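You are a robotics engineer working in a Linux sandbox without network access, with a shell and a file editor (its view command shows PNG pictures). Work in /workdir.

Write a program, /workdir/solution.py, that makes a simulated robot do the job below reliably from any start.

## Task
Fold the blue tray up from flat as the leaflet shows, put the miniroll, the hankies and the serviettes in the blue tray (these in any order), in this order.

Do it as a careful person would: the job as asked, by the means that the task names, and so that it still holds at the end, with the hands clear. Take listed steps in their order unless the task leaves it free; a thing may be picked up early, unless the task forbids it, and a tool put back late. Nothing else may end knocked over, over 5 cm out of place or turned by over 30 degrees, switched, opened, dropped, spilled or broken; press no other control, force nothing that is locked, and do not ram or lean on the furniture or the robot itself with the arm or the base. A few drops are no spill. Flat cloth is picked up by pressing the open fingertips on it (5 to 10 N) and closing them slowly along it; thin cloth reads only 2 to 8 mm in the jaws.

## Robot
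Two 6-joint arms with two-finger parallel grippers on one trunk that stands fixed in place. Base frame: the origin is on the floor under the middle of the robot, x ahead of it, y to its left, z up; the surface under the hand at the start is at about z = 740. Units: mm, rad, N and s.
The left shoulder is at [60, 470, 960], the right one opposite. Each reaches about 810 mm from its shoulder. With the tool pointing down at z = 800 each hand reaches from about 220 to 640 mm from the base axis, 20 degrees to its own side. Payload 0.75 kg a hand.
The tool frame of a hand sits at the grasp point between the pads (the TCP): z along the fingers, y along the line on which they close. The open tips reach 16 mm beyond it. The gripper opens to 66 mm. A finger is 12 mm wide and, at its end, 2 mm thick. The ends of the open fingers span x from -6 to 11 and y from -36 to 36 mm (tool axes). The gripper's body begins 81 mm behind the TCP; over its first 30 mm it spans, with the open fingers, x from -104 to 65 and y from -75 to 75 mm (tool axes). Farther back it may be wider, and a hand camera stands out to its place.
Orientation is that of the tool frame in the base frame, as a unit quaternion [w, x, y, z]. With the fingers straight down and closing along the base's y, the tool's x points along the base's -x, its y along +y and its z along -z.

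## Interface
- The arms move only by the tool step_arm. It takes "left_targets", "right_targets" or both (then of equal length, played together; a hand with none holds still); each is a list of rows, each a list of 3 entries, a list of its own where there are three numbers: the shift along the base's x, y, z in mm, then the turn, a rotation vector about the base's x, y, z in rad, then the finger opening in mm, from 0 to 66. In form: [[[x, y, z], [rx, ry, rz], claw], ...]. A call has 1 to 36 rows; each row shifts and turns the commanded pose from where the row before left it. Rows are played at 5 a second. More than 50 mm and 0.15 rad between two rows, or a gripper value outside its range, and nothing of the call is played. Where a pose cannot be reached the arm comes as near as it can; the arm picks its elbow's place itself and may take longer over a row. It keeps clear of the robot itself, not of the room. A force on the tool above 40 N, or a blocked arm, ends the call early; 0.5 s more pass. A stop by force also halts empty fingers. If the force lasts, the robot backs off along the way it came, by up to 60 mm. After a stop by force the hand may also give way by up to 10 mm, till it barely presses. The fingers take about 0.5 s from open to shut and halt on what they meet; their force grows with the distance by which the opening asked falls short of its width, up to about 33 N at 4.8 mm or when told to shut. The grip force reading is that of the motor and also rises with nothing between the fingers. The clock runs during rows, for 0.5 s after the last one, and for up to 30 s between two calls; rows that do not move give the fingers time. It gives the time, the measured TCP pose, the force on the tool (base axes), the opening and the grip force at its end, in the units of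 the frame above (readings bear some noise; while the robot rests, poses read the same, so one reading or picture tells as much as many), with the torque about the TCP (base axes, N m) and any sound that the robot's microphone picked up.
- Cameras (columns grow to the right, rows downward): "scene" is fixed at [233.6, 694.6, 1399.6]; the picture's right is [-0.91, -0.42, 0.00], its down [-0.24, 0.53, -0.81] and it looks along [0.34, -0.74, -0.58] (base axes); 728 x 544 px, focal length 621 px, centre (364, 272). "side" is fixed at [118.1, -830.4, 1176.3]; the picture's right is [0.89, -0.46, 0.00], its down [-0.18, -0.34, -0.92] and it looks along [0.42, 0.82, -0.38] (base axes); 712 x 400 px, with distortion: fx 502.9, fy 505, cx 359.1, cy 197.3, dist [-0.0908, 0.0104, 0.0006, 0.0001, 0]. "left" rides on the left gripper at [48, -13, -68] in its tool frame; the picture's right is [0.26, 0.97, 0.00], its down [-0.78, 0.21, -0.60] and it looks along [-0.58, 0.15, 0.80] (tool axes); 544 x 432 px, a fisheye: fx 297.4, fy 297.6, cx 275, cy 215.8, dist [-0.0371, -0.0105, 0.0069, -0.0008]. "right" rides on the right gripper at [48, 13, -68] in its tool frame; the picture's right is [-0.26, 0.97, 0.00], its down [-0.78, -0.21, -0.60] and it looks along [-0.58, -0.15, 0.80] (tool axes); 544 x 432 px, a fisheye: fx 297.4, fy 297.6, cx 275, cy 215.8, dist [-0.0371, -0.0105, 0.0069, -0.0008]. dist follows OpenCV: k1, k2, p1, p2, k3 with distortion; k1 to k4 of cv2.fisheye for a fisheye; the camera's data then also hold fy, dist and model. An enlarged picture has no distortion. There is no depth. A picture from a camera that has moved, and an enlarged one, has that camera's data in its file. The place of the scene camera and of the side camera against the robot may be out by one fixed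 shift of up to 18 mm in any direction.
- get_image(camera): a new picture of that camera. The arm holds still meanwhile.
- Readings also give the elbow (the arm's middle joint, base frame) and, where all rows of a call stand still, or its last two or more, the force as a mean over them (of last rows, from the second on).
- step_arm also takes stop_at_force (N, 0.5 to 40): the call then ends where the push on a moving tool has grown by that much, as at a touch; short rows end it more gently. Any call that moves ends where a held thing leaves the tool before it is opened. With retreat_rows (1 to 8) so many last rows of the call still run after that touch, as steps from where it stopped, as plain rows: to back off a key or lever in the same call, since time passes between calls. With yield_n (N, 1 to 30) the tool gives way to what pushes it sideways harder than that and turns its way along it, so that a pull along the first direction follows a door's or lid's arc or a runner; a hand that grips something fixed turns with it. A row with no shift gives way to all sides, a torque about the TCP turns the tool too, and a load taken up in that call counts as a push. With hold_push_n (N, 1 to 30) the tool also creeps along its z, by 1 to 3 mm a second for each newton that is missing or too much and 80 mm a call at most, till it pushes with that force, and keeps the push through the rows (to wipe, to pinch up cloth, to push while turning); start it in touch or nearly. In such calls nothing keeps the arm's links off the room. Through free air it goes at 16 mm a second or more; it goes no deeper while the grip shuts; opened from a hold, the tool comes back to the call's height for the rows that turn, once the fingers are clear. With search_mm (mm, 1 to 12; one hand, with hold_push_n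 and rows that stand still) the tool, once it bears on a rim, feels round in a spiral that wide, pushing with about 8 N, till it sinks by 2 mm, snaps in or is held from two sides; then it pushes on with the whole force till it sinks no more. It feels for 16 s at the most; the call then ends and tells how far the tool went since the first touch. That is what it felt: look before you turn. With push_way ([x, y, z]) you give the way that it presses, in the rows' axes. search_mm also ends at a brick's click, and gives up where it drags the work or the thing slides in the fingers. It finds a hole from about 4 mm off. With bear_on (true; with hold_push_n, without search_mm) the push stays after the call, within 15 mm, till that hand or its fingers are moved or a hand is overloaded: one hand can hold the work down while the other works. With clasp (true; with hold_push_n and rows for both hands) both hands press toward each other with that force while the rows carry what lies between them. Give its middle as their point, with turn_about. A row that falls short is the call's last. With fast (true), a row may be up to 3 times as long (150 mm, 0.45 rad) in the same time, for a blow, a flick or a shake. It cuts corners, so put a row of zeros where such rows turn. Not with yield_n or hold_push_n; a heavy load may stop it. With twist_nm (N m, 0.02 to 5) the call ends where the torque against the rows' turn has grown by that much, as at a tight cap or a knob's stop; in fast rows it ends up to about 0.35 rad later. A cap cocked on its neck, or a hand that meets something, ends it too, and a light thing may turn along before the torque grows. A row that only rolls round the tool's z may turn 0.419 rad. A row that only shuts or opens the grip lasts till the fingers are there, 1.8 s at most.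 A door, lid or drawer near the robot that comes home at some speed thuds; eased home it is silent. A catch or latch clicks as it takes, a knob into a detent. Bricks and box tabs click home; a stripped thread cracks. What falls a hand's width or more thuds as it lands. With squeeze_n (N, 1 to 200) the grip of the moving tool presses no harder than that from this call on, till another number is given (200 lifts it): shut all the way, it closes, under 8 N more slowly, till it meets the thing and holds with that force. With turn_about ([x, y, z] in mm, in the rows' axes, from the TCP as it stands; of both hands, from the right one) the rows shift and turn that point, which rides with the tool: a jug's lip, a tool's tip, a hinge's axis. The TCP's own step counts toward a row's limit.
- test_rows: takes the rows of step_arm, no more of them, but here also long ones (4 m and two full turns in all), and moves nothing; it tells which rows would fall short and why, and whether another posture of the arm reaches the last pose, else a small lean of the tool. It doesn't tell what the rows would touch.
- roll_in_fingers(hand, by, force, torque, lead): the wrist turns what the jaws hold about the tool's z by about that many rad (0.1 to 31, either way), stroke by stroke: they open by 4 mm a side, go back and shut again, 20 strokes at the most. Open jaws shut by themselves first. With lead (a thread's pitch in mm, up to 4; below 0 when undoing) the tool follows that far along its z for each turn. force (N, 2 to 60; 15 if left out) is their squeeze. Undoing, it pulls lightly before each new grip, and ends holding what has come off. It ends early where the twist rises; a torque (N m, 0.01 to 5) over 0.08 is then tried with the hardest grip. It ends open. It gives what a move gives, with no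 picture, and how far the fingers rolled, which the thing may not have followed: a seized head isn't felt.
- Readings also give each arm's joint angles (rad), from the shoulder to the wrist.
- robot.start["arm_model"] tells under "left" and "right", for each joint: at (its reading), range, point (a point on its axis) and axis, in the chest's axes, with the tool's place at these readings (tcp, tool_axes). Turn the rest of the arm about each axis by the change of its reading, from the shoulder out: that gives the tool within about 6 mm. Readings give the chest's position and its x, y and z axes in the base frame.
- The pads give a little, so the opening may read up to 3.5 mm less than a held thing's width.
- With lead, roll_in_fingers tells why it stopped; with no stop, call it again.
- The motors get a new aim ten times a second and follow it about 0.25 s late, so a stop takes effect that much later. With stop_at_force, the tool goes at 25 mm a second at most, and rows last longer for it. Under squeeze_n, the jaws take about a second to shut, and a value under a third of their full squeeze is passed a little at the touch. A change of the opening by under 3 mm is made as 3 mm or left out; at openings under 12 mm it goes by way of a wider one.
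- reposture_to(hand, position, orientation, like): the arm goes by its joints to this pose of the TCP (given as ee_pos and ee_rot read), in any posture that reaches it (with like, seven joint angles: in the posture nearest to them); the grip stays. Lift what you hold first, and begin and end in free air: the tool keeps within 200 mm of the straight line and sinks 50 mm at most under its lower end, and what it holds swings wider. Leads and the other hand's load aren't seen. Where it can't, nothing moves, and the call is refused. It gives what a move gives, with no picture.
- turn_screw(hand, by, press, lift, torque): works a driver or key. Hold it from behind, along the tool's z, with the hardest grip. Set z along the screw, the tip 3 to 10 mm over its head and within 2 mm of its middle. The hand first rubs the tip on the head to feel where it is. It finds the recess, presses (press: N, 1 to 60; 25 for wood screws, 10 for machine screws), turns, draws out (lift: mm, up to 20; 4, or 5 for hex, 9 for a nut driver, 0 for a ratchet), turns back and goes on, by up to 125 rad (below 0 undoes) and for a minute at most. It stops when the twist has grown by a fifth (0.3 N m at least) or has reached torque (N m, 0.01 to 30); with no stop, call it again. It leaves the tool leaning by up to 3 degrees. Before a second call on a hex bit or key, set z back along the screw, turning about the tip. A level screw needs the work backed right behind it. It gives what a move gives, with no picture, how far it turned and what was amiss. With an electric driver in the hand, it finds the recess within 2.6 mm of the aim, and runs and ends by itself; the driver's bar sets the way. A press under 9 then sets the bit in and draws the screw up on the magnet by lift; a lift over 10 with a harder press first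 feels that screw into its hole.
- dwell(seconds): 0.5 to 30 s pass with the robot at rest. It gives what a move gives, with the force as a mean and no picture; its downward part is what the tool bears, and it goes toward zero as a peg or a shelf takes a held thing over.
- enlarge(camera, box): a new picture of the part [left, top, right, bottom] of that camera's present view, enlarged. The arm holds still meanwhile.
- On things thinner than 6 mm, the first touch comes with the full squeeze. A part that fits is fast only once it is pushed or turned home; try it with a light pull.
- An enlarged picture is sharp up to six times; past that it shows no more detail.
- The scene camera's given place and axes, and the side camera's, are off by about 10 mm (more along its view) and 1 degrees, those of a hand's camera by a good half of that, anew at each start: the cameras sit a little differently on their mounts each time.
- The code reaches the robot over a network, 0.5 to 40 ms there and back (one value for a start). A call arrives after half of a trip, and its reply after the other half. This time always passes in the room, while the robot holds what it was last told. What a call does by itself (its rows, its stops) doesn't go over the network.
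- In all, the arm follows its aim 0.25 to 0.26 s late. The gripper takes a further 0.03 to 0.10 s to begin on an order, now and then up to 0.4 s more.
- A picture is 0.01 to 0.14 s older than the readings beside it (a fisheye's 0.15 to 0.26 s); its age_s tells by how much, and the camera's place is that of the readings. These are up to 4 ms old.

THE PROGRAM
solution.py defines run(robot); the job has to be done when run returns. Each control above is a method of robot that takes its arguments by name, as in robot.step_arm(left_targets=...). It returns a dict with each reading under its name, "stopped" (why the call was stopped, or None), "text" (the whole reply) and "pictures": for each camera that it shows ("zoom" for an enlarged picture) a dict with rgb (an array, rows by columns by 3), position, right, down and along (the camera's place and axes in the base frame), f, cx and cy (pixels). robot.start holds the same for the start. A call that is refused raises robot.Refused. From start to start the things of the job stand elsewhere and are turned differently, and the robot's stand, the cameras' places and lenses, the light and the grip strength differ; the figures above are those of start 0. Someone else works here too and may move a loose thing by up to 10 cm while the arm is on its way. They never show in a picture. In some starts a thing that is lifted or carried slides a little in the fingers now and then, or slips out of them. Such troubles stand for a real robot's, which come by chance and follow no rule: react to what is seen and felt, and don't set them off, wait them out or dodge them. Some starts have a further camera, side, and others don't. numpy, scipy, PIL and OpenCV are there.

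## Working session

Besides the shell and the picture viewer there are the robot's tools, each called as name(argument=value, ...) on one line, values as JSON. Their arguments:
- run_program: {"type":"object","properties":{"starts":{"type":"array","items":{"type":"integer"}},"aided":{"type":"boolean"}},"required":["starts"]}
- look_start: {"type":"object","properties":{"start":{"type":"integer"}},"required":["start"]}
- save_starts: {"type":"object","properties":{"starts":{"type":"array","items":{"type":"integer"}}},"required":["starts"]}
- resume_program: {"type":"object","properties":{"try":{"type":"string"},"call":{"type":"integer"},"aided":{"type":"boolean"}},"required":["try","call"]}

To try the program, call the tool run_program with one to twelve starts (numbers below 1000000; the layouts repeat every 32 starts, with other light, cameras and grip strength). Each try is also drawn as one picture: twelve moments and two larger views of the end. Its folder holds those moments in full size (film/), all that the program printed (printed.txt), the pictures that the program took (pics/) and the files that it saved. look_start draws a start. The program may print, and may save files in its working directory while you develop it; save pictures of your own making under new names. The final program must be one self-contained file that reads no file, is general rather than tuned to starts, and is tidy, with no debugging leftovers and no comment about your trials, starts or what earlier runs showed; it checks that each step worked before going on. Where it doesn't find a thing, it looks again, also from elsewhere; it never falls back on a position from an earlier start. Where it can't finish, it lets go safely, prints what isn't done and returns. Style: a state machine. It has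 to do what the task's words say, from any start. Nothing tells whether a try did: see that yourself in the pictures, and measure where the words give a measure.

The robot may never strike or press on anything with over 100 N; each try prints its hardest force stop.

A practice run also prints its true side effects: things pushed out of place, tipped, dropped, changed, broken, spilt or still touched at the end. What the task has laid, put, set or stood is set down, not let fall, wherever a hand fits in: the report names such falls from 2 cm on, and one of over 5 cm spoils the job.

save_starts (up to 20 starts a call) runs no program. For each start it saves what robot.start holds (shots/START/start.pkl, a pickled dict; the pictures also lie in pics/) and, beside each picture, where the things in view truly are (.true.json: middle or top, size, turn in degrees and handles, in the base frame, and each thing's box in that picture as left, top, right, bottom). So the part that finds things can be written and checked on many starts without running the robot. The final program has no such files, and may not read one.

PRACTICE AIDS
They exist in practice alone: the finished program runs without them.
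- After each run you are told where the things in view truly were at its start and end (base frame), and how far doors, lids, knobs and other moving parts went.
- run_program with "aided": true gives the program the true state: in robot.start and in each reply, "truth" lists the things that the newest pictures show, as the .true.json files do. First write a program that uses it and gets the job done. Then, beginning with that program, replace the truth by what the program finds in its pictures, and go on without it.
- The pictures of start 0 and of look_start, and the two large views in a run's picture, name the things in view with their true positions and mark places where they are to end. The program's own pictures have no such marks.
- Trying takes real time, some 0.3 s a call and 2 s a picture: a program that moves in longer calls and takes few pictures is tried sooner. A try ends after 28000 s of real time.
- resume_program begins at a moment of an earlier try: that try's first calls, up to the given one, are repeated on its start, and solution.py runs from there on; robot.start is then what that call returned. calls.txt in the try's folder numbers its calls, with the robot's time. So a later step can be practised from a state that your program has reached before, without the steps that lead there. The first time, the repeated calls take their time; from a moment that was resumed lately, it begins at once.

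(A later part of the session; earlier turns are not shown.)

View /workdir/my/m.png

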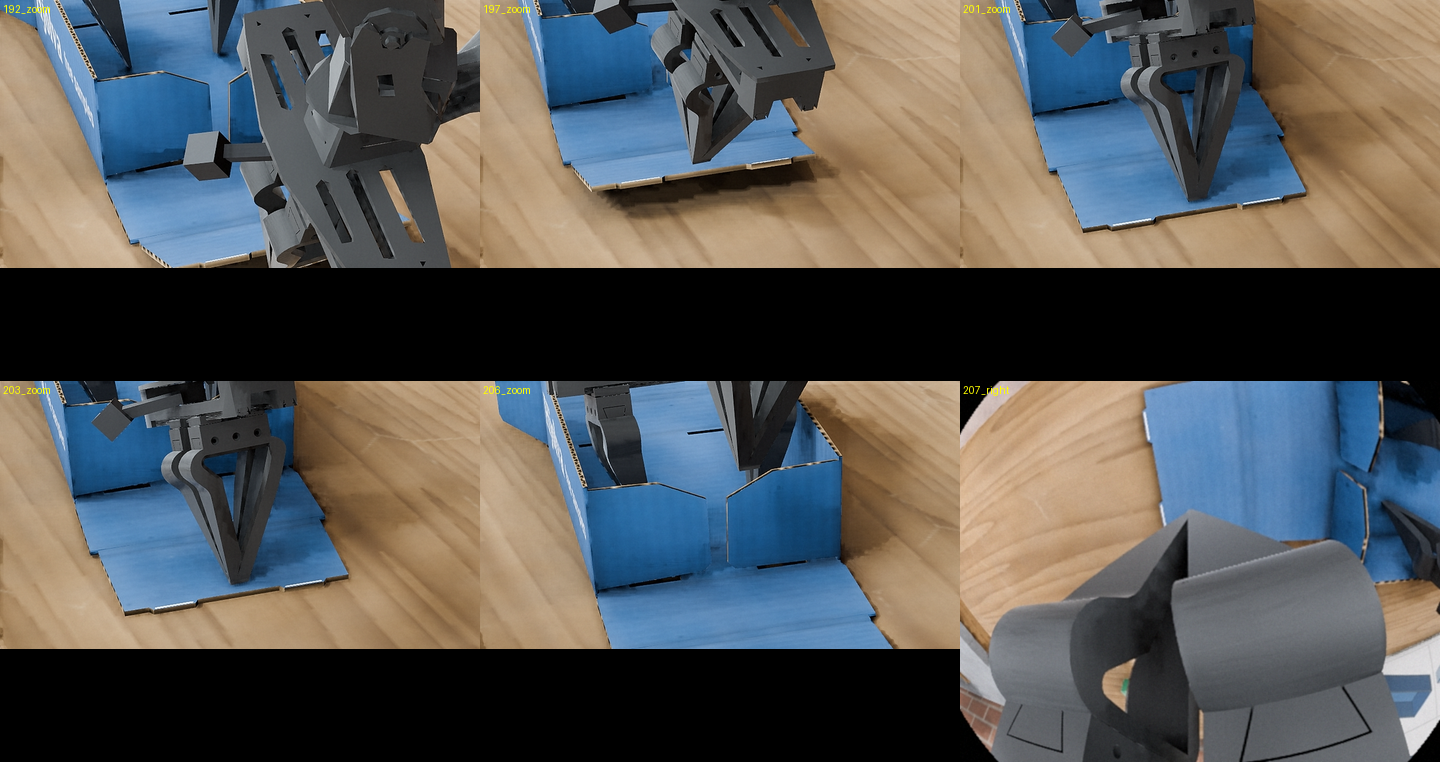

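```bash
cd /workdir; ls; wc dev/*.py; cat dev/lib0.py
```

```text
dev
my
pics
runs
shots
solution.py
start0
   27    38  1206 dev/e1.py
   13    24   583 dev/e10.py
   18    41   788 dev/e11.py
   13    26   542 dev/e12.py
   13    35   563 dev/e13.py
    8    22   321 dev/e14.py
    9    29   422 dev/e15.py
    4    10   141 dev/e16.py
   13    36   631 dev/e17.py
   13    40   646 dev/e18.py
    8    21   304 dev/e19.py
   39    76  2187 dev/e2.py
   18    71  1147 dev/e3.py
   37    79  2300 dev/e4.py
   22    49  1290 dev/e5.py
   42    95  2358 dev/e6.py
   10    20   459 dev/e7.py
   16    23   737 dev/e8.py
    9    23   329 dev/e9.py
   30    76  1394 dev/geo.py
   19    61  1127 dev/hull.py
   11    42   629 dev/id.py
   15    46   939 dev/id2.py
   24    61  1078 dev/kin.py
   22    62   952 dev/lay.py
  156   548  8531 dev/lib0.py
   23    93  1164 dev/mont.py
  366  1113 24537 dev/ops.py
  998  2860 57305 total
import numpy as np, time, json
from scipy.spatial.transform import Rotation as Rot
np.set_printoptions(precision=1,suppress=True,linewidth=200)
rad=np.radians
def unit(v):
    v=np.asarray(v,float); return v/np.linalg.norm(v)
def quat2R(q): return Rot.from_quat([q[1],q[2],q[3],q[0]]).as_matrix()
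def R2quat(R):
    q=Rot.from_matrix(R).as_quat(); return [float(q[3]),float(q[0]),float(q[1]),float(q[2])]
def rv(v): return Rot.from_rotvec(v).as_matrix()
def logR(R): return Rot.from_matrix(R).as_rotvec()
def frame(z,y):
    z=unit(z); y=unit(np.asarray(y,float)-z*np.dot(y,z)); return np.c_[np.cross(y,z),y,z]
def lean(az,tilt,roll=0):
    """tool leaning by tilt deg toward azimuth az; roll 0: jaws close level, across the lean"""
    a,t=rad(az),rad(tilt)
    z=[np.cos(a)*np.sin(t),np.sin(a)*np.sin(t),-np.cos(t)]
    return frame(z,[-np.sin(a),np.cos(a),0])@rv([0,0,rad(roll)])
SH={'left':np.array([60,470,960.]),'right':np.array([60,-470,960.])}
J6=[0,1,3,4,5,6]
def Ry(a): c,s=np.cos(a),np.sin(a); return np.array([[c,0,s],[0,1,0],[-s,0,c]])
def Rx(a): c,s=np.cos(a),np.sin(a); return np.array([[1,0,0],[0,c,-s],[0,s,c]])
def Rz(a): c,s=np.cos(a),np.sin(a); return np.array([[c,-s,0],[s,c,0],[0,0,1]])
TOOL0=np.array([[0,0,1],[0,1,0],[-1,0,0.]])
UPPER,FORE,HAND,CRANK=305.9,300.,199.8,0.1974
LIM=np.array([[-3.05,3.05],[-1.81,1.2217],[.035,3.1],[-3.05,3.05],[-1.83,2.19],[-3.05,3.05]])
class Kin:
    def __init__(s,h): s.m=-1 if h=='left' else 1; s.sh=SH[h]
    def chain(s,q):
        A=Rz(s.m*q[0]); el=s.sh+A@Ry(q[1]+CRANK)@[0,0,UPPER]
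        B=A@Ry(q[1]+q[2]-np.pi/2); wr=el+B[:,0]*FORE
        C=B@Rx(s.m*q[3]); D=C@Ry(q[4]); R=D@Rx(s.m*q[5])@TOOL0
        ax=np.array([s.m*A[:,2],A[:,1],A[:,1],s.m*B[:,0],C[:,1],s.m*D[:,0]])
        return wr+R[:,2]*HAND,R,ax,np.array([s.sh,s.sh,el,wr,wr,wr])
    def fk(s,q):
        p,R,ax,pt=s.chain(q); return p,R,np.r_[np.cross(ax,p-pt).T,ax.T]
    def ik(s,p,R,near=None):
        w=p-R[:,2]*HAND-s.sh; r=np.hypot(w[0],w[1]); d=min(np.hypot(r,w[2]),UPPER+FORE-.01)
        az=np.arctan2(w[1],w[0])
        a=np.arctan2(r,w[2])-np.arccos((UPPER**2+d*d-FORE**2)/(2*UPPER*d))
        b=np.pi-np.arccos((UPPER**2+FORE**2-d*d)/(2*UPPER*FORE))
        q2=a-CRANK; q3=b+CRANK
        M=(Rz(az)@Ry(q2+q3-np.pi/2)).T@R@TOOL0.T
        q5=np.arccos(np.clip(M[0,0],-1,1)); q4=np.arctan2(M[1,0],-M[2,0]); q6=np.arctan2(M[0,1],M[0,2])
        q=np.array([s.m*az,q2,q3,s.m*q4,q5,s.m*q6])
        if near is not None:
            c=[q,q*[1,1,1,1,-1,1]+[0,0,0,np.pi,0,np.pi]]
            for x in c: x[3:]=near[3:]+(x[3:]-near[3:]+np.pi)%(2*np.pi)-np.pi
            q=min(c,key=lambda x:abs(x-near).sum())
        return q
    def margin(s,q): return min((q-LIM[:,0]).min(),(LIM[:,1]-q).min())
PLAY=np.array([3.5,13,10,3,6,3])*1e-3
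KP=np.array([60,140,170,15,30,10.])
class Arm:
    def __init__(s,h,r):
        s.h=h; s.K=Kin(h); s.q=np.array(r[h+'_joint angles'])[J6]
        s.p=np.array(r[h+'_ee_pos']); s.R=quat2R(r[h+'_ee_rot']); s.g=r[h+'_grip_width']
        s.off=np.array([0,0,16.]); s.t=s.p+s.R@s.off; s.F=np.zeros(3)
        s.cp,s.cR=s.p.copy(),s.R.copy(); s.s=np.zeros(6); s.bp=np.zeros(3); s.bR=np.zeros(3)
    def aim(s,t,R,F):
        q=s.K.ik(t-R@s.off,R,s.q); s.s=np.clip(s.s+(q-s.q)/0.002,-1,1); s.q=q
        _,_,J=s.K.fk(q); Jt=(J[:3]+np.cross(J[3:].T,R@s.off).T)/1000
        p,Q,_=s.K.fk(q+PLAY*s.s+Jt.T@F/KP)
        s.t,s.R,s.F=t,R,F
        return p+s.bp,rv(s.bR)@Q
    def plan(s,wps,v,w):
        t,R,g,F=s.t,s.R,s.g,s.F; out=[]
        for wp in wps:
            wp=list(wp)+[None]*4
            t2=t if wp[0] is None else np.asarray(wp[0],float)
            R2=R if wp[1] is None else wp[1]
            g2=g if wp[2] is None else wp[2]
            F2=F if wp[3] is None else np.asarray(wp[3],float)
            d=logR(R2@R.T)
            if np.linalg.norm(d)>.5:
                qa=s.K.ik(t-R@s.off,R,s.q); qb=s.K.ik(t2-R2@s.off,R2)
                n=int(np.ceil(max(np.linalg.norm(t2-t)/v,np.linalg.norm(d)/w,abs(qb-qa).max()/w)))
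                for i in range(1,n+1): out.append((t+(t2-t)*i/n,s.K.fk(qa+(qb-qa)*i/n)[1],g2,F+(F2-F)*i/n))
                t,R,g,F=t2,R2,g2,F2; continue
            n=max(1,int(np.ceil(np.linalg.norm(t2-t)/v)),int(np.ceil(np.linalg.norm(d)/w)),int(np.ceil(np.linalg.norm(F2-F)/3)))
            for i in range(1,n+1): out.append((t+(t2-t)*i/n,rv(d*i/n)@R,g2,F+(F2-F)*i/n))
            t,R,g,F=t2,R2,g2,F2
        return out
    def rows(s,pl):
        out=[]
        for t,R,g,F in pl:
            p,Q=s.aim(t,R,F); s.g=g
            d=p-s.cp; a=logR(Q@s.cR.T)
            d*=min(1,49.5/max(np.linalg.norm(d),1e-9)); a*=min(1,.149/max(np.linalg.norm(a),1e-9))
            out.append([[float(x) for x in d],[float(x) for x in a],float(g)]); s.cp=s.cp+d; s.cR=rv(a)@s.cR
        return out
class Rig:
    def __init__(s,robot,model=None):
        s.r=robot; s.last=robot.start; s.truth={}; s.cams={}
        s.take(robot.start)
        s.A={h:Arm(h,s.last) for h in SH}
    def take(s,r):
        if 'left_ee_pos' in r: s.last=r
        for t in r.get('truth',[]) or []: s.truth[t['name']]=t
        s.seen=[t['name'] for t in r.get('truth',[]) or []]
        return r
    def pos(s,h): return np.array(s.last[h+'_ee_pos'])
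    def R(s,h): return quat2R(s.last[h+'_ee_rot'])
    def tip(s,h): return s.pos(h)+s.R(h)@s.A[h].off
    def point(s,h,off):
        a=s.A[h]; off=np.array(off,float); a.t=a.t+a.R@(off-a.off); a.off=off
    def ctip(s,h): return s.A[h].t.copy()
    def F(s,h): return np.array(s.last[h+'_contact_force'])
    def resync(s,h):
        a=s.A[h]; a.cp,a.cR=s.pos(h),s.R(h); a.t,a.R=s.tip(h),s.R(h); a.F=np.zeros(3); a.s*=0
        a.q=np.array(s.last[h+'_joint angles'])[J6]
    def go(s,left=None,right=None,v=25,w=0.1,rest=0,free=False,**kw):
        P={h:s.A[h].plan(W,v,w) for h,W in (('left',left),('right',right)) if W}
        n=max(len(p) for p in P.values())+rest
        for p in P.values(): p+= [p[-1]]*(n-len(p))
        for i in range(0,n,36):
            r=s.take(s.r.step_arm(**{h+'_targets':s.A[h].rows(pl[i:i+36]) for h,pl in P.items()},**kw))
            extra=[l for l in r['text'].split('\n') if not l.startswith(('left_','right_','t:','chest','left joints','right joints','stops so far'))]
            if extra: print('   !!',' | '.join(extra)[:300])
            if r['stopped']:
                for h in SH:
                    if h in P or 'passed its limit' in r['text']: s.resync(h)
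                return r
            for h in P:
                if h+' hand out of reach' in r['text']: s.resync(h); free=False
        if free:
            for h in P:
                a=s.A[h]; e=logR(a.R@s.R(h).T); a.bR+=.7*e; a.bp+=.7*(a.t-a.R@a.off-s.pos(h))
        return r
    def best(s,h,t,R):
        K=s.A[h].K; return min((R,R@Rz(np.pi)),key=lambda Q:abs(K.ik(t-16*Q[:,2],Q)[5]))
    def angles(s):
        N=['front wall','back wall','left front ear','left back ear','right front ear','right back ear','left outer wall','left wall top','left inner wall','right outer wall','right wall top','right inner wall']
        o=[]
        for n in N:
            t=s.truth.get('blue tray '+n)
            if t and abs(t['now'])>1.5: o.append(''.join(x[0] for x in n.split())+('=' if 'blue tray '+n in s.seen else '~')+'%.1f'%t['now'])
        t=s.truth.get('blue tray',{})
        return ' '.join(o)+' | %s %s t%s'%(t.get('centre'),t.get('yaw'),t.get('tilt'))
    def log(s,tag,*hs):
        o='%s t=%.0f '%(tag,s.last['t'])
        for h in hs: o+='%s tip%s err%s F%s w%.0f '%(h[0],s.loc(s.tip(h)),s.T.T@(s.tip(h)-s.ctip(h)),s.T.T@s.F(h),s.last[h+'_grip_width'])
        print(o,s.angles())
    def set_tray(s):
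        t=s.truth['blue tray']; a=(t['yaw']+90+90)%180-90
        s.yaw=a; s.T=rv([0,0,rad(a)]); s.c=np.array([t['centre'][0],t['centre'][1],740.])
    def P(s,x,y,z): return s.c+s.T@np.array([x,y,z],float)
    def loc(s,p): return s.T.T@(p-s.c)
    def L(s,az,tilt,roll=0): return lean(az+s.yaw,tilt,roll)
    def snap(s,cam,pt=None,size=120):
        if pt is None: return s.take(s.r.get_image(camera=cam))
        c=s.cams.setdefault(cam,None) or s.r.start.get('pictures',{}).get(cam) or s.r.get_image(camera=cam)['pictures'][cam]; s.cams[cam]=c; d=np.asarray(pt)-c['position']
        u=c['cx']+c['f']*d@c['right']/(d@c['along']); v=c['cy']+c['f']*d@c['down']/(d@c['along'])
        k=c['f']*size/(d@c['along']); H,W=c['rgb'].shape[:2]
        box=[int(max(0,u-k)),int(max(0,v-k*H/W)),int(min(W,u+k)),int(min(H,v+k*H/W))]
        return s.take(s.r.enlarge(camera=cam,box=box))
```

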